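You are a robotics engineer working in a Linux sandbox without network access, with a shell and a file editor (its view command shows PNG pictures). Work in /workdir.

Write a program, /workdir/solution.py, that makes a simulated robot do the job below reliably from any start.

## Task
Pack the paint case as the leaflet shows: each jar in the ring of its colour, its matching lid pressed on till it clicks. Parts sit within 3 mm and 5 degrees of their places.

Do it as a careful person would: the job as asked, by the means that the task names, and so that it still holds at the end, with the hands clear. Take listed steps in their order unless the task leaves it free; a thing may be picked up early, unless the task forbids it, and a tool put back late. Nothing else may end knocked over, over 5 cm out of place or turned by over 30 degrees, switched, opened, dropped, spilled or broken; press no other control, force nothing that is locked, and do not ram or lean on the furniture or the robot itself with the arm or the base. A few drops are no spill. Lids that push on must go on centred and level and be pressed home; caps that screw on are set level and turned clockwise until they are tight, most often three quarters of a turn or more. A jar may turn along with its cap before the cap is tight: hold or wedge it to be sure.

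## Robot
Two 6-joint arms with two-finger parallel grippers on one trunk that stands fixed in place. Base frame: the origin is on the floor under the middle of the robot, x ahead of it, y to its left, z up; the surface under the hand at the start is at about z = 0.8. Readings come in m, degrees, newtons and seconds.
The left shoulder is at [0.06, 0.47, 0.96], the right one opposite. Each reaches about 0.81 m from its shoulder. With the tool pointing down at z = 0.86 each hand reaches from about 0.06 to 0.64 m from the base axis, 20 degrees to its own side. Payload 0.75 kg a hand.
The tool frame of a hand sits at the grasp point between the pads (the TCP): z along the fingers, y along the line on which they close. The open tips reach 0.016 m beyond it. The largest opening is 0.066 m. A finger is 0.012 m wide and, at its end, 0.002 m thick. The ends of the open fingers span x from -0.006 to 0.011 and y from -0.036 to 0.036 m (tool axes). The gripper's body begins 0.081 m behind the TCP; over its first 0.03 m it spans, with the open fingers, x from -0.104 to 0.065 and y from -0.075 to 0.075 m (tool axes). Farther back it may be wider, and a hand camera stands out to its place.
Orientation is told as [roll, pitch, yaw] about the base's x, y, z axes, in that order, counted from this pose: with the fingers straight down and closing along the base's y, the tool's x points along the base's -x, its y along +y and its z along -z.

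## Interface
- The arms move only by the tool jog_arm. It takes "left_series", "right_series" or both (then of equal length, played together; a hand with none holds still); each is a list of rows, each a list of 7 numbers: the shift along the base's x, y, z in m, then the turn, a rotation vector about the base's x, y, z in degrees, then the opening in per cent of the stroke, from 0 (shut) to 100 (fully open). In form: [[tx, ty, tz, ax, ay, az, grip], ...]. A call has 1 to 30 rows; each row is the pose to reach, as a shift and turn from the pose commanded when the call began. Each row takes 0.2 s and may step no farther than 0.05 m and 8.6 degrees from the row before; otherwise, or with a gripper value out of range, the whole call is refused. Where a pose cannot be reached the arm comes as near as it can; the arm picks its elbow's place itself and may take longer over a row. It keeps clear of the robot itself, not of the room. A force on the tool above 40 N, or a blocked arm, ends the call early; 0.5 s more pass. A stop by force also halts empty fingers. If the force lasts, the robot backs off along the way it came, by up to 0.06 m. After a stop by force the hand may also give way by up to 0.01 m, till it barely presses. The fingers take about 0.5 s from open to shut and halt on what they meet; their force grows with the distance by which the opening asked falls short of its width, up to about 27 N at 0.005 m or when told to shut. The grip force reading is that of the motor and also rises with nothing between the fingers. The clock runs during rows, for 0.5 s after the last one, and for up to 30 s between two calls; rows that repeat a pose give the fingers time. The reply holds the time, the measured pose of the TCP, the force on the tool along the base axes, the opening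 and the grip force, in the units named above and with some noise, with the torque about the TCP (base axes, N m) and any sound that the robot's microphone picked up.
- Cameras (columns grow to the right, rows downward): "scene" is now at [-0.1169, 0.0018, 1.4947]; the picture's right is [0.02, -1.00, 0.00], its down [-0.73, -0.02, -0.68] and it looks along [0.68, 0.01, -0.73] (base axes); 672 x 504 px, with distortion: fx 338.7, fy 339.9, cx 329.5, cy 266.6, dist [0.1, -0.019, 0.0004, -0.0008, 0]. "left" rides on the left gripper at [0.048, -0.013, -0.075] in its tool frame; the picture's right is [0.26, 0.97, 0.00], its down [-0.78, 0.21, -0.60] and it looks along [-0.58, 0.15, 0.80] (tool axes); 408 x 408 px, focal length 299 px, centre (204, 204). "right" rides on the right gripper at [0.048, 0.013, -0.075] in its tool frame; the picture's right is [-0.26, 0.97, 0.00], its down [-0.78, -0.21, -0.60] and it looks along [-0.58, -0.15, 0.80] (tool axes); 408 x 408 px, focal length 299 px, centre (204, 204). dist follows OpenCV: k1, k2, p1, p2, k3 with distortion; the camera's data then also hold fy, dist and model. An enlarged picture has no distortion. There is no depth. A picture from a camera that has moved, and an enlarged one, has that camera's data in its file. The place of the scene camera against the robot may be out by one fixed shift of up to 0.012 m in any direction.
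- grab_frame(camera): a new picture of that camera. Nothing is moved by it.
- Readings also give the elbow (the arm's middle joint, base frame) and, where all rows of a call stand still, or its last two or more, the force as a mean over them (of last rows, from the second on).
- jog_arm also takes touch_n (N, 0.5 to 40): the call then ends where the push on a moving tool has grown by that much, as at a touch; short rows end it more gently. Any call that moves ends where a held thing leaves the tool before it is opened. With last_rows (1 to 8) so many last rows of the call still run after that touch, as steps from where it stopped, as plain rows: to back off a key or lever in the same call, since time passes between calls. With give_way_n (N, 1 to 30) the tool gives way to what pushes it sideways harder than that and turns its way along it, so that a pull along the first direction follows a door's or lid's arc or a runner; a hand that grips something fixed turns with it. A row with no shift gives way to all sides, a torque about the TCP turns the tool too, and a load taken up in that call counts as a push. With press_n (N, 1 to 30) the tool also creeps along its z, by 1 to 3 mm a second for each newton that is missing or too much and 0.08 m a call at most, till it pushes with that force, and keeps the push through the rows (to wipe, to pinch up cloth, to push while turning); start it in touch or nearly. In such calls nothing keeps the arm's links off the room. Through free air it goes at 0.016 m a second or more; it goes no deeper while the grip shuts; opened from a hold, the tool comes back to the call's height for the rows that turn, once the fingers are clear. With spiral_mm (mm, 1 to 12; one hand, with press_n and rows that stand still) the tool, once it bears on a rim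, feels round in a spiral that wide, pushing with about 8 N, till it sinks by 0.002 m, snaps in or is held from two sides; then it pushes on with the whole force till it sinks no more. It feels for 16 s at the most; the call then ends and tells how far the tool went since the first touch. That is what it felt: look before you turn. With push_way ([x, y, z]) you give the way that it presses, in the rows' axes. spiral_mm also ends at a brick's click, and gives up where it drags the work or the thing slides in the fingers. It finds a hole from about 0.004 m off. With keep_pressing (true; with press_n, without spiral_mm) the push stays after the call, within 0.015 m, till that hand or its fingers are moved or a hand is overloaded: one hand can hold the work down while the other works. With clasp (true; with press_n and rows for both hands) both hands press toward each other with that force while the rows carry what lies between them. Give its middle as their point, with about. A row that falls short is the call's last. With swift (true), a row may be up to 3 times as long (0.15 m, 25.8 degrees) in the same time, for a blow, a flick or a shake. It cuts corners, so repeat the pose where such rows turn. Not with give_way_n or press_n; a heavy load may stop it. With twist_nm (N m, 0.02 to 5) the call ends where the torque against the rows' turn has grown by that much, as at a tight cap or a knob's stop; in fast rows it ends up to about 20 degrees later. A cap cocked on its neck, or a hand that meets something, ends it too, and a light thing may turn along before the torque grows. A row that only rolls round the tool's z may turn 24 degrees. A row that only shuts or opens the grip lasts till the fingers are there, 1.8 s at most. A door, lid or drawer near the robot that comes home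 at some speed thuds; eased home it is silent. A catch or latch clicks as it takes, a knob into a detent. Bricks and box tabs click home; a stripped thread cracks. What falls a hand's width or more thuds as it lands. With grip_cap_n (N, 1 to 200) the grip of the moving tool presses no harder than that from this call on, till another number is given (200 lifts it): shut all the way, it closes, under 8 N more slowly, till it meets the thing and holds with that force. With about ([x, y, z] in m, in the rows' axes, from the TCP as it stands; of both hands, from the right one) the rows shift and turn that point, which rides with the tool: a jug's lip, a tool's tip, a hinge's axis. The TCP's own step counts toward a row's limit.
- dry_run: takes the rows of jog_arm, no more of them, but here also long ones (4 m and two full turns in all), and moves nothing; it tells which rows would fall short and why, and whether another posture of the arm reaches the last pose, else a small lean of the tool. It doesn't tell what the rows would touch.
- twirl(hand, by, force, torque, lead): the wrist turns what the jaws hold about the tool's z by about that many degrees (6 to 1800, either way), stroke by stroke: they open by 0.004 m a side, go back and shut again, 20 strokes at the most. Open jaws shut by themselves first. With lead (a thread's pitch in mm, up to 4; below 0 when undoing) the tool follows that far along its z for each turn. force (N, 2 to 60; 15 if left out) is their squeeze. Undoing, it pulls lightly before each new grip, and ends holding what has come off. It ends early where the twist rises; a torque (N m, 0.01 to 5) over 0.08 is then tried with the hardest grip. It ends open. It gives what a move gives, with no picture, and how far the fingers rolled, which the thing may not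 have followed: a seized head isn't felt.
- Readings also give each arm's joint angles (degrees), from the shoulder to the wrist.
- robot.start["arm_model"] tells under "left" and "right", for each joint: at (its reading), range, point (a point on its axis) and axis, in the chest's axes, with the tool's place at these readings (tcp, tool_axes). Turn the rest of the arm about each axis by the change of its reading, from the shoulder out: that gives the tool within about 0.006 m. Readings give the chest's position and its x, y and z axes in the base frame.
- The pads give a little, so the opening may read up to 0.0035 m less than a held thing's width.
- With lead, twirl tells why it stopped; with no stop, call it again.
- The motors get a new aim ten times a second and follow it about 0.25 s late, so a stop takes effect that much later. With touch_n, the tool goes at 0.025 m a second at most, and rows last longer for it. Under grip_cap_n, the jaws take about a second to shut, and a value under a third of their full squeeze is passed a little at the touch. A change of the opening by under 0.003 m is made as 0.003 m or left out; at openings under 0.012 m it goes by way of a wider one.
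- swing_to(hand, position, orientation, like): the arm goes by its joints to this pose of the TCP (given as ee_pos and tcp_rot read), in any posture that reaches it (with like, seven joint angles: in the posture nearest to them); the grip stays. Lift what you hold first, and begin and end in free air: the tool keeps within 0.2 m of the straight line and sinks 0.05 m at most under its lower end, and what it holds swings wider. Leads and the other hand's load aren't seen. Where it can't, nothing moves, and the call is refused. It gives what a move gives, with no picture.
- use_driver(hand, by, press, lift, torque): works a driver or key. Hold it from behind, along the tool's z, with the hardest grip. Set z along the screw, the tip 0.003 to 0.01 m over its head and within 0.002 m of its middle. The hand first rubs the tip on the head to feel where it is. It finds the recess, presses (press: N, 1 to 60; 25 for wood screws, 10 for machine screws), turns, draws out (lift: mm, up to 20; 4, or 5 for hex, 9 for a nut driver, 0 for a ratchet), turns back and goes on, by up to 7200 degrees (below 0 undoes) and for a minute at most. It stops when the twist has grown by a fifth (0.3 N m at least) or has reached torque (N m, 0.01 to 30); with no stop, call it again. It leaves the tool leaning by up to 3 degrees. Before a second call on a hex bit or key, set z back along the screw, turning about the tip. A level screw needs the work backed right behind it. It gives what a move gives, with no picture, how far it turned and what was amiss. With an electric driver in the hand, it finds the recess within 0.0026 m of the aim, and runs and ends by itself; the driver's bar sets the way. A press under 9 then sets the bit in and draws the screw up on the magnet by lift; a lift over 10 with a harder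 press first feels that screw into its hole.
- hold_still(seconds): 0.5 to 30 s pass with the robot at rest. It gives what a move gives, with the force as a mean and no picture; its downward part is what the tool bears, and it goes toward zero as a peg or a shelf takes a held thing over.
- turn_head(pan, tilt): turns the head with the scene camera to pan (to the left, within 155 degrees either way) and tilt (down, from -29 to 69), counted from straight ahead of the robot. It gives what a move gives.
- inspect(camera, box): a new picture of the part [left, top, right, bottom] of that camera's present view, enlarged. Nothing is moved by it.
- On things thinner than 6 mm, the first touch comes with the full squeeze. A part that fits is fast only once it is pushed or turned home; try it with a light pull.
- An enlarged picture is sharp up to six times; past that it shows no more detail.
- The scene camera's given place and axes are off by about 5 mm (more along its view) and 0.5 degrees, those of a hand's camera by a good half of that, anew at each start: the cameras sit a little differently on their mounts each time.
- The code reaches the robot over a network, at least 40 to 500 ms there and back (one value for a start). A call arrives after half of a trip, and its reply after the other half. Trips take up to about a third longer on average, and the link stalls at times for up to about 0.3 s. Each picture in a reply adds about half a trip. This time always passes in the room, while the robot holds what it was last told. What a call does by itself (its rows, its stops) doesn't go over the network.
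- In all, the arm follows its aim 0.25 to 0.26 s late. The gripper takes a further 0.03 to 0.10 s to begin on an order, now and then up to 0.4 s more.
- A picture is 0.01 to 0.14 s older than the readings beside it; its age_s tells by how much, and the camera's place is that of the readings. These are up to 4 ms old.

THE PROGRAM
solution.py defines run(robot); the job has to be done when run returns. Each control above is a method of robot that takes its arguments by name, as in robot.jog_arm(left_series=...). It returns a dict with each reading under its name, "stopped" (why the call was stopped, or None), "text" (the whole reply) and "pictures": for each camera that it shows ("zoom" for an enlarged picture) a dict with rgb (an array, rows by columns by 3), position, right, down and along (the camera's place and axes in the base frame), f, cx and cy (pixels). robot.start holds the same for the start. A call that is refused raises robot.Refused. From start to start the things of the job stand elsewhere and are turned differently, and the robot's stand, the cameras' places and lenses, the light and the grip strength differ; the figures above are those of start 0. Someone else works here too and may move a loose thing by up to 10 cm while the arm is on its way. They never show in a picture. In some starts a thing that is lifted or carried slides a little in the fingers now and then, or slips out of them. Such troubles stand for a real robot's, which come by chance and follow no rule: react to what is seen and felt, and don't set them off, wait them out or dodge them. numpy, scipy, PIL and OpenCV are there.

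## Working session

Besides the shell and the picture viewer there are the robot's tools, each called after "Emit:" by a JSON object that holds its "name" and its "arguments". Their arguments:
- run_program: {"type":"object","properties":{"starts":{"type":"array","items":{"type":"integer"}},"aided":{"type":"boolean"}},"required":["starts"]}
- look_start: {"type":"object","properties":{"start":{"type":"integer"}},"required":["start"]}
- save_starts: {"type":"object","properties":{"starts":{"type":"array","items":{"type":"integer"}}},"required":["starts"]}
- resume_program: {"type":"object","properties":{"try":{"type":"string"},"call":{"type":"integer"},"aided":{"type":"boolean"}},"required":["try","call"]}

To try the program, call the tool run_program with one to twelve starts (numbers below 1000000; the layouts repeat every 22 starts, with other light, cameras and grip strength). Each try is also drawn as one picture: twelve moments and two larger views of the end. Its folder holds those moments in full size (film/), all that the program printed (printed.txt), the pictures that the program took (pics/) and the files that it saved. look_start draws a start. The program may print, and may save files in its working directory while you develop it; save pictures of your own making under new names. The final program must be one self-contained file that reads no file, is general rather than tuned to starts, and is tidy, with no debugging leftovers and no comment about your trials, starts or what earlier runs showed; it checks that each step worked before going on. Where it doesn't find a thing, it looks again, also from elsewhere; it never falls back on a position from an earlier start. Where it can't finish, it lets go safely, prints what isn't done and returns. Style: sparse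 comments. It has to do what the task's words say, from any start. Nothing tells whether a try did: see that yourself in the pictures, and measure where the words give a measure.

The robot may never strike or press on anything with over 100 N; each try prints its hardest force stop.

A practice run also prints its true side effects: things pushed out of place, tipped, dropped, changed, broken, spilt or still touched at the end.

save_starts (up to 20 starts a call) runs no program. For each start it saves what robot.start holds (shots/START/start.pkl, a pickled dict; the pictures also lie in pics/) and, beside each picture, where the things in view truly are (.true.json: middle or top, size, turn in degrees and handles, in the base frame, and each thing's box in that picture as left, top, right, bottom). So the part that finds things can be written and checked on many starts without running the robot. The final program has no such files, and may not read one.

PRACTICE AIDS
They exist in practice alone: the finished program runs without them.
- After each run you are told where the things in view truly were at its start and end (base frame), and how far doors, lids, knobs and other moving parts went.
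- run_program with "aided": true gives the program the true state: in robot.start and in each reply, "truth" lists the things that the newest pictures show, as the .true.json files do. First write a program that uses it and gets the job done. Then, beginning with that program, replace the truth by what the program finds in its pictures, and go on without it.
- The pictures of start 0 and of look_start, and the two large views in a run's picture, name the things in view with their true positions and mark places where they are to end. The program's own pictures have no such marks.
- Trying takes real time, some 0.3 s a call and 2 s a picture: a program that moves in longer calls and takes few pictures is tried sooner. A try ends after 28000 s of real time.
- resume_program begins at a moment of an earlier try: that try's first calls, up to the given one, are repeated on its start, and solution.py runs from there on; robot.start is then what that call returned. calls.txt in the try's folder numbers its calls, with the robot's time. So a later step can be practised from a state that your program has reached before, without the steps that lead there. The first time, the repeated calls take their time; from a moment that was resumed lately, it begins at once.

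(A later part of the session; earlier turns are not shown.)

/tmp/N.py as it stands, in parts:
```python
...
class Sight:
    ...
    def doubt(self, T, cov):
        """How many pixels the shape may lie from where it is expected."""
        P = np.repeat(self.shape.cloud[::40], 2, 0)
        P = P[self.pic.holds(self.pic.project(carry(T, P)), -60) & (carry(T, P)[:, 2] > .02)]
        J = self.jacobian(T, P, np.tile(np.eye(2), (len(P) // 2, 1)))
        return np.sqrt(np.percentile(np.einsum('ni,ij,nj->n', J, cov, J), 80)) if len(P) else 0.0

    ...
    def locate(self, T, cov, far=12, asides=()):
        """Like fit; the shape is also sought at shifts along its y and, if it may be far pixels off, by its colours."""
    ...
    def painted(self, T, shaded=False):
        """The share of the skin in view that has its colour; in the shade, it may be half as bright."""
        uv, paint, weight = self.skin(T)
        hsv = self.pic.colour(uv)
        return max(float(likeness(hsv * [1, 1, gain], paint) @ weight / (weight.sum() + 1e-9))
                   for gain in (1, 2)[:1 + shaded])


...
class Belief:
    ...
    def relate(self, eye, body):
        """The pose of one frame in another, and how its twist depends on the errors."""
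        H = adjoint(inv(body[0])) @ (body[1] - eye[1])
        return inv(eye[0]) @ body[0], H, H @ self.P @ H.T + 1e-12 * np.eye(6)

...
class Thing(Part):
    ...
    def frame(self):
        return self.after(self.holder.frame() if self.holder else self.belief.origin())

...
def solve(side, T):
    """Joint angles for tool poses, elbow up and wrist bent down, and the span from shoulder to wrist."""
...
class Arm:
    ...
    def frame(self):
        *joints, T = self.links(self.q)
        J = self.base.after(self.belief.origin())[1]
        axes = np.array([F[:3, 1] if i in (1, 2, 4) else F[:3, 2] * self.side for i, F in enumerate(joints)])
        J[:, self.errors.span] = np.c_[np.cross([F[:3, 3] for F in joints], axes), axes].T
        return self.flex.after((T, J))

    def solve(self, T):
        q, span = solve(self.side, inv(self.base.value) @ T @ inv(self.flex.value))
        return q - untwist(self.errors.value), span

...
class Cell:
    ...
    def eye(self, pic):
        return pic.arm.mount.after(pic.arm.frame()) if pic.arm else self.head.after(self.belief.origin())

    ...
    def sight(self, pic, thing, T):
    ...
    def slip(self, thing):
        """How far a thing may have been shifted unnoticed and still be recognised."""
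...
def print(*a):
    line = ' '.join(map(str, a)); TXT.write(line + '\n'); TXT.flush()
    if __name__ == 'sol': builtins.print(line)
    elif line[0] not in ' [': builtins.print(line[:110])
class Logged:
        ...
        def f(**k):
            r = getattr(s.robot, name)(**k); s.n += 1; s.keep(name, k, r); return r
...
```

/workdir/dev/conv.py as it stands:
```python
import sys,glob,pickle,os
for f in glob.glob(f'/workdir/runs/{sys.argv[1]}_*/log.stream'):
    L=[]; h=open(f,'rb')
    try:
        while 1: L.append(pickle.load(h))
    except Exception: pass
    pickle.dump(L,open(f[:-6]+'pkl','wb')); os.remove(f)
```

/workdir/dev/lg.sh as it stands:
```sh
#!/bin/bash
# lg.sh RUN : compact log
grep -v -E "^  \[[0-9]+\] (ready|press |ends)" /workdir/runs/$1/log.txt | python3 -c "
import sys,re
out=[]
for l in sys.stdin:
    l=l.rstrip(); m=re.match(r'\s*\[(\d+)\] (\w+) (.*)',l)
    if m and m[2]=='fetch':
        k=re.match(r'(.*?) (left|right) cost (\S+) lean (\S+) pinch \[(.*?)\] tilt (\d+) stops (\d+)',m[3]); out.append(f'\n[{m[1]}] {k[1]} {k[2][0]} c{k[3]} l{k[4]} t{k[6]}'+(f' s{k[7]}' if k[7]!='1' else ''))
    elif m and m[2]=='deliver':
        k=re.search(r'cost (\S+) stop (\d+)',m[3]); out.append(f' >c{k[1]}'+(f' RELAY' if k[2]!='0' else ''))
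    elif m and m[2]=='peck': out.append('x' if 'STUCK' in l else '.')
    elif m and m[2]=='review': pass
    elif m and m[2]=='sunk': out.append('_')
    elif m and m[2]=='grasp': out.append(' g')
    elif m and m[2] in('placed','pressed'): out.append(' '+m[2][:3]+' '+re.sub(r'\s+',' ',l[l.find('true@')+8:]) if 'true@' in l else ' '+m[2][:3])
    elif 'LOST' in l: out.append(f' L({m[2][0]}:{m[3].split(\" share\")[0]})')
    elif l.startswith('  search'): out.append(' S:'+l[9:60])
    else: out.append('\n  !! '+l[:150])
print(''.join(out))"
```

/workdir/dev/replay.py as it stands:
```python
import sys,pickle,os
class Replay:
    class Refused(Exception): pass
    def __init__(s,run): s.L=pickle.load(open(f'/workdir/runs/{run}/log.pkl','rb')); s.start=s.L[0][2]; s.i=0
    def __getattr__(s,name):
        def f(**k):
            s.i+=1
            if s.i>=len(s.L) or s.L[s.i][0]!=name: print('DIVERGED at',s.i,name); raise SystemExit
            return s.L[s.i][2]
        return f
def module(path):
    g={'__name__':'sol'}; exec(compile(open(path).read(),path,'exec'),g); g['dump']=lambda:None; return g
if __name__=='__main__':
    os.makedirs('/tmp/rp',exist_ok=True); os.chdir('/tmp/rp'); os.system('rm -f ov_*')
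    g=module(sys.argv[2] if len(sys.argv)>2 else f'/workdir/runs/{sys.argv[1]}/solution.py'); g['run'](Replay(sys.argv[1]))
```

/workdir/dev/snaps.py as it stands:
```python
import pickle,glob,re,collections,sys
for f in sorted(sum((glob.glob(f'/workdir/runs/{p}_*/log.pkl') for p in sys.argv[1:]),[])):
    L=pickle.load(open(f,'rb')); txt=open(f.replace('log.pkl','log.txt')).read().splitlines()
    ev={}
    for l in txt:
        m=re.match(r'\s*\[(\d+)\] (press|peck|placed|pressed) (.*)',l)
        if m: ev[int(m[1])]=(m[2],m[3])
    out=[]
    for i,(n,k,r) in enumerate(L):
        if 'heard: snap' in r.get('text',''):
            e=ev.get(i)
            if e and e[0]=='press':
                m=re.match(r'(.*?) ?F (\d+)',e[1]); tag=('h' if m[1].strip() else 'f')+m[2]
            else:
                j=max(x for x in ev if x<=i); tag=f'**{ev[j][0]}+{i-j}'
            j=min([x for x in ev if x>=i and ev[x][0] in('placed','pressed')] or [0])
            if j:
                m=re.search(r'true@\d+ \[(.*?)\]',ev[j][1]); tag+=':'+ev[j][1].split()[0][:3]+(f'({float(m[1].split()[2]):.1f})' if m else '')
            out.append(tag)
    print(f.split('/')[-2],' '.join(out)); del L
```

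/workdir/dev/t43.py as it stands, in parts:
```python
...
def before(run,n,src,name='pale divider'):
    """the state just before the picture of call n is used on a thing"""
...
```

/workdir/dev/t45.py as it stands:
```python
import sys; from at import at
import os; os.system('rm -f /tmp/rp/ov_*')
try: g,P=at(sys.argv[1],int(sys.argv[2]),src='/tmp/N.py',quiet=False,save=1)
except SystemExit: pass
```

```bash
cd /workdir; python3 dev/conv.py 034; python3 dev/snaps.py 034 | cut -c1-200; for s in 550 551 563 557; do echo == $s; dev/lg.sh 034_start$s | cut -c1-170; done
```

```text
034_start324 f15:yel(-0.3) f19:red(-0.3) f15:whi(-0.3) f15:blu f11:gre f7:bla
034_start550 f7:red(-0.3) f11:yel(-0.3) f11:bla f11:whi(-0.3) f15:blu f15:gre
034_start551 f11:red(-0.3) f15:blu f15:whi(-0.3) f15:gre f15:bla f23:yel(-0.3)
034_start556 f11:red(-0.3) f15:bla f7:yel(-0.3) f11:gre f7:whi(-0.3) f19:blu
034_start557 f15:red(-0.3) f23:whi(-0.3) f15:blu f11:gre f11:yel(-0.3) f15:bla
034_start558 f15:red(-0.3) f15:bla f11:yel(-0.3) f11:blu f11:whi(-0.3) f15:gre
034_start563 f15:yel(-0.3) f7:red(-0.3) f11:whi(-0.3) f7:blu f7:bla f11:gre
034_start571 f11:red(-0.3) f19:gre f11:whi(-0.3) f15:blu f15:yel(-0.3) f11:bla
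== 550
 S:r muller [(0.81, 18, (530, -442)), (0.81, 18, (530, S:l green jar [(0.59, 58, (590, 259)), (0.59, 58, (59 S:l white lid [(0.69, 20, (399, 501)), (0.69, 20, (39
[29] pale divider r c2.9 l32 t0 g >c0.5x L(r:pale divider). L(r:pale divider)_ pla [-0.56 0.67 -0. ] tilt 0
[63] dark divider r c0.1 l0 t1 g >c0.1....._ pla  [-0.55 -0.42 -0. ] tilt 0
[104] muller r c0.7 l24 t18 g >c0.4._ pla  [-0.27 -0.36 -0.55] tilt 0
[130] bottle r c0.1 l8 t1 g >c0.0x._____ pla  [ 1.22 -1.73 -0.1 ] tilt 0
[176] bottle r c0.1 l8 t0 g >c0.0.__ pla  [ 3.42 -3.51 -0.1 ] tilt 0
[205] bottle r c0.1 l8 t0 g >c0.0.__ pla  [ 1.01 0.26 -0.1 ] tilt 0
[234] cup r c0.1 l8 t1 g >c0.0._ pla  [-1.03 0.18 0.5 ] tilt 0
[260] soap r c0.0 l0 t1 g >c0.2._ pla  [-0.63 -0.3 -0. ] tilt 0
[291] red jar l c1.2 l24 t0 g >c0.8._ pla  [-0.34 -0.28 -0. ] tilt 0
[315] yellow jar l c0.6 l16 t0 g >c0.4._ pla  [-1.64 -0.48 -0. ] tilt 0
[339] black jar l c0.4 l16 t2 g >c0.2._ pla  [ 0.28 0.44 -0. ] tilt 0
[363] white jar l c0.3 l8 t1 g >c0.3._ pla  [-0.96 -0.47 -0. ] tilt 0
[387] blue jar l c0.1 l8 t1 g >c0.0._ pla  [-0.92 -0.76 -0. ] tilt 0
[420] green jar l c7.2 l80 t57 s181 g >c5.8 RELAY_
[440] green jar l c2.6 l40 t90 L(l:green lid) g >c0.8._ pla  [-1.33 0.14 -0. ] tilt 0
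[466] red lid l c1.9 l24 t1 g >c0.8. pla  [-1.45 -0.02 1.7 ] tilt 0 pre  [-0.45 0.08 -0.3 ] tilt 0
[501] yellow lid l c1.1 l16 t3 g >c0.6. pla  [-0.64 -0.25 1.7 ] tilt 0 pre  [ 0.35 -0.15 -0.3 ] tilt 0
[537] black lid l c0.9 l16 t1 g >c0.2. pla pre
[573] white lid l c1.0 l16 t15 g >c0.1. pla  [0.64 1.46 1.7 ] tilt 0 pre  [ 0.64 1.48 -0.3 ] tilt 0
[609] blue lid l c0.4 l8 t4 g >c0.0. pla pre
[646] green lid l c0.2 l0 t0 g >c0.0. pla pre
  !! The case is packed.
  !! END calls 691 t=1535 clock=1158 266000
== 551
 S:s soap [(0.41, 3, (404, -253)), (0.38, 0, (392, -24 S:s soap [(0.41, 4, (404, -253)), (0.41, 3, (403, -25 S:r muller [(0.53, 23, (516, -399)), (0.53, 23, (516, S:r soa
[29] pale divider r c0.1 l0 t0 g >c0.1 L(r:case) L(r:case)x L(r:case)x L(r:case)x._ pla [0.12 1.5 0. ] tilt 0
[74] pale divider r c0.1 l0 t2 g >c0.0._ pla  [ 0.19 0.5 -0. ] tilt 0
[101] dark divider r c0.1 l0 t1 g >c0.1..._ pla  [0.11 0.99 0. ] tilt 0
[132] muller r c0.5 l16 t15 g >c0.4.__ pla  [ 1.76 -0.47 -0.55] tilt 0
[162] muller r c0.7 l24 t0 g >c0.2.__ pla  [ 1.76 -0.47 -0.55] tilt 0
[192] muller r c0.7 l16 t0 g >c0.5._ pla  [ 1.83 -1.47 -0.55] tilt 0
[218] muller r c0.7 l16 t0 g >c0.4.___ pla  [ 2.89 -2.39 -0.55] tilt 0
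[251] muller r c0.7 l16 t0 g >c0.4._ pla  [ 1.76 -0.47 -0.55] tilt 0
[277] bottle r c0.1 l8 t0 g >c0.0._ pla  [-0.25 1.72 -0.1 ] tilt 0
[302] cup r c0.1 l8 t1 g >c0.1._ pla  [0.5 1.28 0.5 ] tilt 0
[327] soap r c0.0 l0 t0 g >c0.2.____ pla  [ 0.7 0.62 -0. ] tilt 0
[370] muller r c0.7 l16 t0 g >c0.3._ pla  [-0.31 0.39 -0.55] tilt 0
[396] red jar l c0.2 l8 t1 g
  !! the left arm was stopped: stopped in row 8 (left hand): the held thing left the tool; the commanded pose is now the measured one S:s red jar [(0.73, 1, (522, 518)), 
[418] red jar l c0.2 l8 t1 g >c0.1._ pla  [-1.29 0.71 -0. ] tilt 0
[442] white jar l c0.0 l0 t0 g >c0.0._ pla  [-0.5 -0.33 -0. ] tilt 0
[466] blue jar l c0.0 l0 t1 g >c0.0._ pla  [ 0.11 -0.4 -0. ] tilt 0
[490] green jar l c0.2 l16 t17 g >c0.1._ pla  [-0.03 -0.45 -0. ] tilt 0
[514] black jar l c0.0 l0 t1 g >c0.0._ pla  [-0.82 0.59 -0. ] tilt 0
[538] yellow jar l c0.0 l0 t0 g >c0.0._ pla  [-0.37 -0.27 -0. ] tilt 0
[562] red lid l c0.4 l8 t1 g >c0.1. pla  [-0.24 0.23 1.7 ] tilt 0 pre  [-0.24 0.23 -0.3 ] tilt 0
[598] blue lid l c0.2 l0 t4 g >c0.0. pla pre
[635] white lid l c0.2 l0 t5 g >c0.0. pla  [ 0.25 -0.09 1.7 ] tilt 0 pre  [-0.76 -0.14 -0.3 ] tilt 0
[672] green lid l c0.2 l0 t2 g >c0.0. pla pre
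[709] black lid l c0.2 l0 t1 g >c0.0. pla pre
[746] yellow lid l c0.2 l0 t4 g >c0.0. pla  [-0.7 -0.15 1.7 ] tilt 0 pre  [-0.7 -0.15 -0.3 ] tilt 0
  !! The case is packed.
  !! END calls 793 t=1521 clock=1081 265300
== 563
 S:r muller [(0.76, 19, (538, -487)), (0.76, 19, (538, S:r soap [(0.87, 14, (360, -279)), (0.86, 14, (360, - S:r cup [(0.68, 18, (362, -462)), (0.67, 18, (362, -4 S:l yel
[37] pale divider r c0.1 l0 t1 g >c0.0._ pla [ 0.05 -0.25 -0. ] tilt 0
[65] dark divider r c0.1 l0 t1 g >c0.0....._ pla  [-0.29 0.13 -0. ] tilt 0
[106] muller r c0.5 l24 t19 g >c0.3x._ pla  [-0.77 -1.12 -0.55] tilt 0
[136] bottle r c0.0 l0 t1 g >c0.0._ pla  [-0.67 0.72 -0.1 ] tilt 0
[162] cup r c0.1 l8 t17 g >c0.0.___ pla  [-0.16 0.82 0.5 ] tilt 0
[195] soap r c0.1 l8 t14 g >c0.0.___ pla  [-0.16 -0.34 -0. ] tilt 0
[233] red jar l c1.6 l32 t1 g >c0.7x._ pla  [ 0.15 1.15 -0. ] tilt 0
[261] white jar l c0.3 l16 t0 L(l:white jar)
  !! the white jar is not where it was S:s white jar [(0.61, 1, (419, 372)), (0.57, 7, (426, S:l white jar [(0.59, 3, (421, 368)), (0.59, 0, (418,
[275] white jar l c0.4 l16 t0 g >c0.1._ pla  [-0.95 0.24 -0. ] tilt 0
[300] blue jar l c0.3 l16 t1 g >c0.1._ pla  [-0.15 0.15 -0. ] tilt 0
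[324] black jar l c0.8 l24 t1 g >c0.4._ pla  [-0.11 0.12 -0. ] tilt 0
[357] yellow jar l c8.6 l112 t86 s172 g >c6.2 RELAY_
[378] yellow jar l c2.8 l40 t89 g >c0.8._ pla  [ 0.05 -0.82 -0. ] tilt 0
[414] green jar l c8.1 l112 t87 s190 g >c6.1 RELAY_
[435] green jar l c2.6 l40 t90 g >c0.8._ pla  [-0.18 0.17 -0. ] tilt 0
[461] yellow lid l c1.3 l24 t4 g >c0.5. pla  [-1.22 0.04 1.7 ] tilt 0 pre  [-1.22 0.02 -0.3 ] tilt 0
[499] red lid l c2.2 l32 t4 g >c0.7. pla  [0.21 0.33 1.7 ] tilt 0 pre  [ 0.2 0.33 -0.3 ] tilt 0
[535] white lid l c0.8 l16 t20 g >c0.1 L(l:white jar) L(s:white jar) L(s:white lid). pla  [-0.24 -0.24 1.7 ] tilt 0 pre  [-0.24 -0.23 -0.3 ] tilt 0
[572] blue lid l c0.7 l16 t4 g >c0.2. pla pre
[607] black lid l c1.4 l24 t22 g >c0.8x. pla pre
[647] green lid l c0.3 l0 t3 g >c0.1x. pla pre
  !! The case is packed.
  !! END calls 696 t=1545 clock=1113 259540
== 557
 S:r muller [(0.76, 19, (384, -390)), (0.76, 19, (384, S:l green jar [(0.64, 90, (489, 274)), (0.64, 90, (48 S:l white lid [(0.68, 20, (268, 538)), (0.68, 20, (26 S:l bla
[31] pale divider r c0.1 l0 t0 g >c0.1._ pla [ 0.77 -1.06 -0. ] tilt 0
[59] dark divider r c0.1 l0 t1 g >c0.0....._ pla  [-0.65 -0.56 -0. ] tilt 0
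[100] muller r c1.0 l32 t18 g >c0.6._ pla  [-0.69 -1.2 -0.55] tilt 0
[126] bottle r c0.2 l8 t1 g >c0.2._ pla  [ 1.09 -0.07 -0.1 ] tilt 0
[153] cup r c0.1 l8 t0 g >c0.0.__ pla  [-0.54 -1.91 0.5 ] tilt 0
[182] soap r c0.0 l0 t2 g >c0.0.___ pla  [ 1.24 -0.78 -0. ] tilt 0
[220] red jar l c0.1 l8 t1 g >c0.0._ pla  [ 0.25 -1.18 0. ] tilt 0
[244] white jar l c0.0 l0 t0 g >c0.0._ pla  [ 0.15 -1.02 -0. ] tilt 0
[268] blue jar l c0.0 l0 t0 g >c0.0._ pla  [-1.14 -0.53 -0. ] tilt 0
[292] yellow jar l c0.0 l0 t0 g >c0.0._ pla  [-1.15 0.1 0. ] tilt 0
[316] black jar l c0.0 l0 t1 g >c0.0._ pla  [ 0.54 0.17 -0. ] tilt 0
[349] green jar l c8.5 l112 t90 s235 g >c6.4 RELAY_
[373] green jar l c2.9 l40 t89 g >c1.3._ pla  [ 0.29 -0.66 -0. ] tilt 0
[399] red lid l c0.3 l8 t2 g >c0.0. pla  [-0.64 0.09 1.7 ] tilt 0 pre  [-0.64 0.1 -0.3 ] tilt 0
[437] white lid l c0.6 l8 t23
  !! the white lid has to be taken in another way
[450] white lid l c1000.3 l0 t10 s31
  !! the white lid is out of reach S:s white lid [(0.51, 15, (266, 532)), (0.44, 52, (22 S:l white lid [(0.59, 17, (267, 538)), (0.59, 17, (26
[460] white lid l c0.8 l16 t17 g >c0.1. pla  [-0.46 -1.29 1.7 ] tilt 0 pre  [-1.31 -0.16 -0.3 ] tilt 0
[499] blue lid l c0.2 l0 t5 g >c0.0. pla pre
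[536] green lid l c0.2 l0 t0 g >c0.0. pla pre
[572] yellow lid l c0.2 l0 t5 g >c0.0. pla  [-0.54 -1.18 1.7 ] tilt 0 pre  [-0.54 -1.19 -0.3 ] tilt 0
[608] black lid l c1.0 l24 t21 g >c0.4. pla pre
  !! The case is packed.
  !! END calls 653 t=1439 clock=991 275072
```

```bash
cd /workdir; grep -n -E "bottle" runs/034_start550/log.txt | cut -c1-175 | head -40; echo; grep -E "muller|case" runs/034_start551/log.txt | cut -c1-200 | head -60
```

```text
38:[130] fetch bottle right cost 0.1 lean 8 pinch [ 0.  0. 76.] tilt 1 stops 1 t=569 clock=251
39:  [138] grasp bottle [ 0.09 -0.49 -0.51  0.1  -0.28  0.03] lean 8 z 0.8069
40:  [141] deliver bottle cost 0.0 stop 0 w 21.1 
41:  [148] ready bottle [-1.82  0.76 45.74  0.41  0.31  0.  ] lean 8
42:  [149] peck bottle 40 STUCK [-0.45 -0.11 40.26  0.27  0.17  0.  ]
43:  [152] ready bottle [ 0.38  0.11 44.8   0.01 -0.12  0.  ] lean 8
44:  [153] peck bottle 40 ok [ 0.06 -0.73 36.76 -0.22  0.24  0.  ]
45:  [158] sunk bottle [-2.16 -0.16  0.69 -0.    0.36  0.  ] true@158 [-0.98  0.05 -0.1 ] tilt 0
46:  [161] sunk bottle [ 1.8   0.96  1.12  0.23 -0.1   0.  ] true@161 [ 2.01  0.36 -0.1 ] tilt 1
47:  [165] sunk bottle [-0.84 -1.94  0.92 -0.12  0.09  0.  ] true@165 [-0.77 -1.94 -0.1 ] tilt 1
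48:  [169] sunk bottle [ 2.69  1.04  1.02  0.17 -0.16  0.  ] true@169 [ 3.    0.47 -0.1 ] tilt 1
49:  [173] sunk bottle [ 0.05 -0.65  1.1   0.02 -0.01  0.  ] true@173 [ 1.12 -0.74 -0.1 ] tilt 1
50:  [176] placed bottle [ 1.54 -1.4   0.03  0.01 -0.15  0.  ] true@176 [ 1.22 -1.73 -0.1 ] tilt 0
51:[176] fetch bottle right cost 0.1 lean 8 pinch [ 0.  0. 76.] tilt 0 stops 1 t=638 clock=322
52:  [183] grasp bottle [-0.19 -0.57  0.19  0.19 -0.19 -0.07] lean 8 z 0.8096
53:  [186] deliver bottle cost 0.0 stop 0 w 21.1 
54:  [193] ready bottle [-0.89  1.57 46.55  0.29  0.05  0.  ] lean 8
55:  [194] peck bottle 40 ok [ 0.64 -0.2  35.18  0.09 -0.15  0.  ]
56:  [199] sunk bottle [-1.23  0.97  1.51  0.07  0.18  0.  ] true@199 [0.02 0.15 0.9 ] tilt 3
57:  [202] sunk bottle [-0.96 -0.06  2.    0.13  0.41  0.  ] true@202 [ 1.22 -1.73  0.9 ] tilt 4
58:  [205] placed bottle [ 2.6  -3.01 -0.04  0.07  0.25  0.  ] true@205 [ 3.42 -3.51 -0.1 ] tilt 0
59:[205] fetch bottle right cost 0.1 lean 8 pinch [ 0.  0. 76.] tilt 0 stops 1 t=677 clock=362
60:  [212] grasp bottle [-0.8  -0.56 -0.41 -0.27 -0.08  0.02] lean 8 z 0.8099
61:  [215] deliver bottle cost 0.0 stop 0 w 21.0 
62:  [222] ready bottle [-0.37  0.53 44.92  0.13  0.14  0.  ] lean 8
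63:  [223] peck bottle 40 ok [ 0.34 -0.08 37.    0.12  0.16  0.  ]
64:  [228] sunk bottle [-1.09  0.83  0.66  0.18  0.28  0.  ] true@228 [-0.09  1.15 -0.1 ] tilt 0
65:  [231] sunk bottle [-0.21  0.25  0.87  0.14  0.2   0.  ] true@231 [ 1.01  0.26 -0.1 ] tilt 0
66:  [234] placed bottle [ 0.96 -0.08  0.04 -0.   -0.18  0.  ] true@234 [ 1.01  0.26 -0.1 ] tilt 0
82:  [291] review bottle [ 1.36 -0.19  0.05 -0.26 -0.13  0.  ] true@291 [ 1.01  0.26 -0.1 ] tilt 0
200:  [691] review bottle [ 1.39 -0.5   0.12 -0.55 -0.14  0.  ] true@691 [ 1.01  0.26 -0.1 ] tilt 0

  search r muller [(0.53, 23, (516, -399)), (0.53, 23, (516, -399)), (0.53, 21, (522, -404))]
   [42] right case share 0.68 paint 0.00 d [ 0.02 -3.15 -1.84] [-0.37 -0.   -0.53] mah 3.6 LOST 
   [45] right case share 0.59 paint 0.00 d [ 0.54  0.7  -1.77] [-0.05 -0.14 -0.42] mah 2.6 LOST 
   [51] right case share 0.60 paint 0.00 d [ 0.62  0.34 -1.53] [-0.08 -0.16 -0.36] mah 2.6 LOST 
   [57] right case share 0.65 paint 0.00 d [ 0.21 -0.45 -0.88] [-0.09  0.04 -0.12] mah 2.3 LOST 
[132] fetch muller right cost 0.5 lean 16 pinch [ 0.  0. 59.] tilt 15 stops 1 t=559 clock=213
  [139] grasp muller [ 0.1   0.13  0.22 -0.06 -0.23 -0.09] lean 1 z 0.8042
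  [142] deliver muller cost 0.4 stop 0 w 27.1 
  [150] ready muller [-0.41  0.61 42.84 -0.04  0.12  0.  ] lean 16
  [151] peck muller 40 ok [ 1.52 -0.44 33.85 -0.17 -0.15  0.  ]
  [156] sunk muller [-2.6  -0.3   1.05 -0.11  0.44  0.  ] true@156 [-1.3   0.32  0.45] tilt 2
  [159] sunk muller [ 0.05 -0.21  1.05  0.18  0.17  0.  ] true@159 [1.69 0.53 0.45] tilt 2
  [162] placed muller [ 2.   -0.5  -0.05  0.34 -0.1   0.  ] true@162 [ 1.76 -0.47 -0.55] tilt 0
[162] fetch muller right cost 0.7 lean 24 pinch [ 0.  0. 59.] tilt 0 stops 1 t=600 clock=255
  [169] grasp muller [-0.37  0.18 -0.29 -0.1   0.19  0.01] lean 24 z 0.8088
  [172] deliver muller cost 0.2 stop 0 w 27.1 
  [179] ready muller [-0.79 -0.34 44.82 -0.03  0.22  0.  ] lean 24
  [180] peck muller 40 ok [ 1.37  1.57 37.18  0.36 -0.05  0.  ]
  [185] sunk muller [-1.68  2.09  0.63  0.37  0.24  0.  ] true@185 [-0.52  3.38 -0.55] tilt 1
  [189] sunk muller [-0.41  0.1   1.13  0.23  0.47  0.  ] true@189 [0.69 0.46 0.45] tilt 2
  [192] placed muller [ 2.27 -0.55 -0.03  0.42 -0.    0.  ] true@192 [ 1.76 -0.47 -0.55] tilt 0
[192] fetch muller right cost 0.7 lean 16 pinch [ 0.  0. 59.] tilt 0 stops 1 t=640 clock=291
  [199] grasp muller [ 1.11  0.91  1.77  0.23 -0.28  0.07] lean 16 z 0.8090
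  [202] deliver muller cost 0.5 stop 0 w 27.2 
  [209] ready muller [ 0.38 -1.74 38.77 -0.26 -0.48  0.  ] lean 15
  [210] peck muller 40 ok [-0.7  -0.86 34.63 -0.18 -0.14  0.  ]
  [215] sunk muller [-0.96 -0.01  1.29  0.08  0.37  0.  ] true@215 [0.69 0.46 0.45] tilt 2
  [218] placed muller [ 1.99 -1.36 -0.03  0.47 -0.1   0.  ] true@218 [ 1.83 -1.47 -0.55] tilt 0
[218] fetch muller right cost 0.7 lean 16 pinch [ 0.  0. 59.] tilt 0 stops 1 t=670 clock=321
  [225] grasp muller [ 0.08 -0.28 -0.01  0.2  -0.02  0.09] lean 16 z 0.8080
  [228] deliver muller cost 0.4 stop 0 w 27.0 
  [235] ready muller [-0.62 -0.03 43.82 -0.01 -0.04  0.  ] lean 16
  [236] peck muller 40 ok [-0.04 -0.18 34.91 -0.01 -0.03  0.  ]
  [241] sunk muller [-2.26  0.74  0.77  0.4   0.73  0.  ] true@241 [-0.31  0.39  0.45] tilt 2
  [245] sunk muller [ 1.83  2.01  0.99  0.45 -0.03  0.  ] true@245 [3.61 1.67 0.45] tilt 3
  [248] sunk muller [-0.22 -0.15  1.18  0.32  0.26  0.  ] true@248 [ 1.76 -0.47  0.45] tilt 3
  [251] placed muller [ 3.24 -2.11 -0.15  0.11  0.05  0.  ] true@251 [ 2.89 -2.39 -0.55] tilt 0
[251] fetch muller right cost 0.7 lean 16 pinch [ 0.  0. 59.] tilt 0 stops 1 t=707 clock=358
  [258] grasp muller [-0.9   0.48  0.08  0.16  0.14  0.27] lean 16 z 0.8083
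  [261] deliver muller cost 0.4 stop 0 w 27.0 
  [268] ready muller [ 0.64 -0.9  41.62 -0.08 -0.13  0.  ] lean 16
  [269] peck muller 40 ok [-0.46  0.05 37.98  0.14  0.08  0.  ]
  [274] sunk muller [-0.17  0.2   0.91 -0.1   0.1   0.  ] true@274 [0.69 0.46 0.45] tilt 2
  [277] placed muller [ 1.62 -0.24 -0.07  0.13 -0.07  0.  ] true@277 [ 1.76 -0.47 -0.55] tilt 0
  [370] review muller [ 1.95 -0.22 -0.06  0.4  -0.17  0.  ] true@370 [ 1.69  0.53 -0.55] tilt 0
[370] fetch muller right cost 0.7 lean 16 pinch [ 0.  0. 59.] tilt 0 stops 1 t=874 clock=521
  [377] grasp muller [-0.73 -0.14 -1.17 -0.03  0.09 -0.02] lean 16 z 0.8085
  [380] deliver muller cost 0.3 stop 0 w 26.8 
  [387] ready muller [ 0.35  0.49 45.6   0.28 -0.07  0.  ] lean 16
  [388] peck muller 40 ok [ 0.43 -1.27 36.13 -0.2   0.13  0.  ]
  [393] sunk muller [-0.12 -0.05  0.04  0.11  0.13  0.  ] true@393 [-0.31  0.39 -0.55] tilt 0
  [396] placed muller [ 0.41  0.28 -0.02 -0.21 -0.17  0.  ] true@396 [-0.31  0.39 -0.55] tilt 0
  [793] review muller [ 0.6  -0.24  0.28  0.16 -0.21  0.  ] true@793 [-0.31  0.39 -0.55] tilt 0
The case is packed.
```

```bash
cd /workdir/dev; cp ../solution.py /tmp/N.py; timeout 500 python3 t45.py 034_start551 75 2>&1 | grep -E "^ +\[(3|4|5|6|7)[0-9]\]" | cut -c1-170; python3 - <<'EOF'
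import cv2,numpy as np
a=[cv2.resize(cv2.imread(f'/tmp/rp/ov_{n:04d}.jpg'),(700,700)) for n in (42,45)]
cv2.imwrite('/tmp/m.jpg',np.hstack(a))
EOF
```

```text
  [37] grasp pale divider [-1.65  0.61 -1.29  0.17  0.17  0.02] lean 0 z 0.8097
  [40] deliver pale divider cost 0.1 stop 0 w 4.8 
   [42] right case share 0.68 paint 0.00 d [ 0.02 -3.15 -1.84] [-0.37 -0.   -0.53] mah 3.6 LOST 
   [45] right case share 0.59 paint 0.00 d [ 0.54  0.7  -1.77] [-0.05 -0.14 -0.42] mah 2.6 LOST 
  [47] ready pale divider [ 0.19 -0.36 30.33  0.33  0.08 -0.07] lean 1
  [48] peck pale divider 26 STUCK [-0.07 -0.22 30.3   0.25  0.29 -0.06]
   [51] right case share 0.60 paint 0.00 d [ 0.62  0.34 -1.53] [-0.08 -0.16 -0.36] mah 2.6 LOST 
  [53] ready pale divider [-0.07 -0.04 30.38  0.    0.09 -0.07] lean 0
  [54] peck pale divider 26 STUCK [-0.85  0.62 30.52  0.25  0.57 -0.09]
   [57] right case share 0.65 paint 0.00 d [ 0.21 -0.45 -0.88] [-0.09  0.04 -0.12] mah 2.3 LOST 
  [59] ready pale divider [ 1.13  1.17 30.32 -0.13 -0.18 -0.19] lean 0
  [60] peck pale divider 26 STUCK [ 0.26  2.   30.64  0.23  0.29 -0.21]
  [65] ready pale divider [ 0.47 -2.89 25.31 -0.46 -0.09  0.08] lean 1
  [66] peck pale divider 26 ok [ 0.05 -2.71 22.16 -0.16 -0.11  0.15]
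  [68] ends pale divider [-4.66 -3.01] [-0.49 -2.68 22.17 -0.33  0.76  0.24]
  [71] sunk pale divider [-1.01 -0.86  3.56  0.25  0.32  0.49] true@71 [ 0.12  1.5  -0.  ] tilt 0
  [74] placed pale divider [ 0.81 -0.96  3.94  0.54  1.52 -0.18] true@74 [0.12 1.5  0.  ] tilt 0
```

View /tmp/m.jpg

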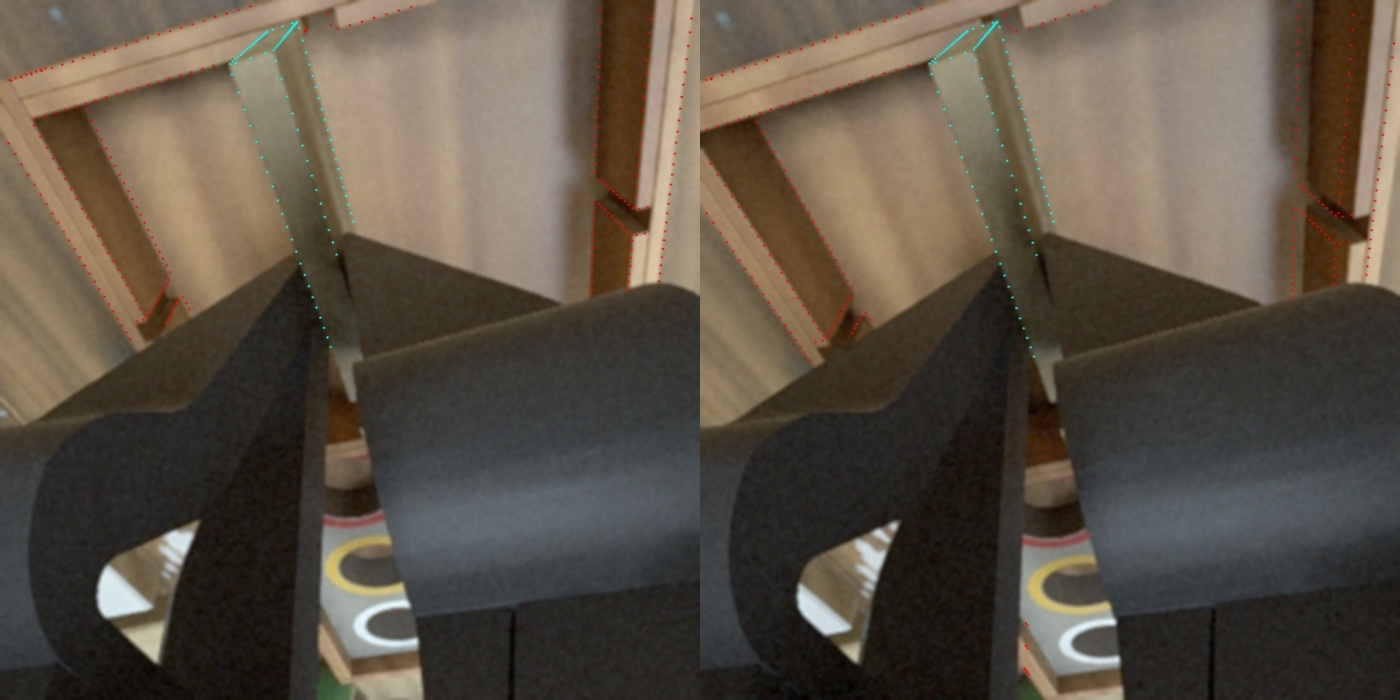

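```bash
cd /workdir/dev; cat > t46.py <<'EOF'
from t43 import *
run,n=sys.argv[1],int(sys.argv[2])
g,P,pic,things=before(run,n,'/tmp/N.py','case'); np.set_printoptions(precision=2,suppress=True)
thing=P.case
T,H,S=P.belief.relate(P.eye(pic),thing.frame()); sight=P.sight(pic,thing,T)
print(run,thing.name,'sd',np.sqrt(np.diag(S))*[1e3,1e3,1e3,57,57,57],'doubt',sight.doubt(T,S),sight.doubt(T,S+P.slip(thing)))
def show(tag,f,t0): print('   ',tag,'share %.2f paint %.2f'%(f[2],sight.painted(T@g['twist'](f[0]))),f[0]*[1e3,1e3,1e3,57,57,57],'mah %.1f'%np.sqrt(f[0]@np.linalg.solve(S,f[0])),'%.2fs'%(time.time()-t0))
t=time.time(); show('narrow',sight.locate(T,S),t); W=S+P.slip(thing); t=time.time(); show('wide',sight.locate(T,W),t)
for k in (2,4,9):
    t=time.time(); show(f'x{k}',sight.locate(T,S*k),t)
    t=time.time(); show(f'x{k}+slip',sight.locate(T,S*k+P.slip(thing)),t)
EOF
(timeout 500 python3 t46.py 034_start551 42 > /tmp/a1.txt 2>&1 &); timeout 500 python3 t46.py 034_start551 45; sleep 3; cat /tmp/a1.txt; grep -c "case share" ../runs/03[234]_*/log.txt | grep -v ":0"
```

```text
034_start551 case sd [0.54 1.11 1.21 0.24 0.27 0.27] doubt 2.046467509933737 9.024444265082812
    narrow share 0.59 paint 0.00 [ 0.54  0.7  -1.77 -0.05 -0.14 -0.42] mah 2.6 0.08s
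    wide share 0.72 paint 0.00 [ 0.65 -1.4   1.01  0.27 -0.06 -0.42] mah 4.0 0.15s
    x2 share 0.71 paint 0.00 [ 0.75 -1.46  0.76  0.18 -0.21 -0.38] mah 3.6 0.08s
    x2+slip share 0.73 paint 0.00 [ 0.66 -1.36  0.93  0.44 -0.1  -0.45] mah 4.5 0.14s
    x4 share 0.59 paint 0.00 [ 0.5   0.8  -1.82  0.24 -0.12 -0.5 ] mah 3.4 0.15s
    x4+slip share 0.74 paint 0.00 [ 0.67 -1.32  0.83  0.64 -0.14 -0.48] mah 5.2 0.20s
    x9 share 0.59 paint 0.00 [ 0.49  0.84 -1.88  0.46 -0.14 -0.54] mah 4.1 0.16s
    x9+slip share 0.75 paint 0.00 [ 0.67 -1.26  0.73  0.85 -0.19 -0.53] mah 6.1 0.14s
034_start551 case sd [1.5  1.88 2.   0.32 0.35 0.35] doubt 3.399102829861462 8.920404410124865
    narrow share 0.68 paint 0.00 [ 0.02 -3.15 -1.84 -0.37 -0.   -0.53] mah 3.6 0.16s
    wide share 0.71 paint 0.00 [-0.17 -2.86 -1.51  0.21  0.11 -0.74] mah 5.0 0.20s
    x2 share 0.69 paint 0.00 [-0.11 -3.   -1.59 -0.1   0.1  -0.63] mah 4.2 0.16s
    x2+slip share 0.72 paint 0.00 [-0.23 -2.8  -1.34  0.39  0.2  -0.77] mah 5.6 0.20s
    x4 share 0.71 paint 0.00 [-0.21 -2.88 -1.35  0.22  0.2  -0.71] mah 5.1 0.21s
    x4+slip share 0.73 paint 0.00 [-0.29 -2.76 -1.18  0.58  0.27 -0.79] mah 6.1 0.19s
    x9 share 0.73 paint 0.00 [-0.29 -2.78 -1.16  0.58  0.29 -0.78] mah 6.1 0.26s
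    x9+slip share 0.74 paint 0.00 [-0.35 -2.7  -1.04  0.8   0.35 -0.83] mah 6.8 0.69s
../runs/032_start443/log.txt:2
../runs/034_start551/log.txt:4
```

```bash
cd /workdir/runs; for r in 02[0-9]_* 03[0-9]_*; do f=$r/log.txt; [ -f $f ] || f=$r/printed.txt; s=$(grep -c "left the tool" $f); e=$(grep -E "^(The case is packed|Not done)" $f | tail -1 | cut -c1-70); echo "$r slips=$s $e"; done | awk '{ if ($3=="The") {ok++; if ($2!="slips=0") sl++} else print } END {print ok, "ok of which with slips", sl}'
```

```text
020_start209 slips=0 
020_start210 slips=0 
020_start211 slips=0 
020_start212 slips=0 
020_start213 slips=0 
020_start214 slips=0 
020_start215 slips=0 
020_start216 slips=0 
020_start217 slips=0 
020_start218 slips=0 
020_start219 slips=0 
020_start224 slips=0 
021_start4 slips=1 Not done: black jar, black lid
024_start20 slips=0 Not done: muller
024_start5 slips=1 Not done: pale divider, cup
025_start10 slips=0 Not done: dark divider
025_start18 slips=0 Not done: dark divider
025_start21 slips=1 Not done: pale divider, dark divider
025_start6 slips=0 Not done: pale divider, dark divider
026_start312 slips=0 
026_start315 slips=3 
029_start1024 slips=0 
030_start1024 slips=0 
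031_start1024 slips=0 
033_start570 slips=0 Not done: muller
64 ok of which with slips 16
```

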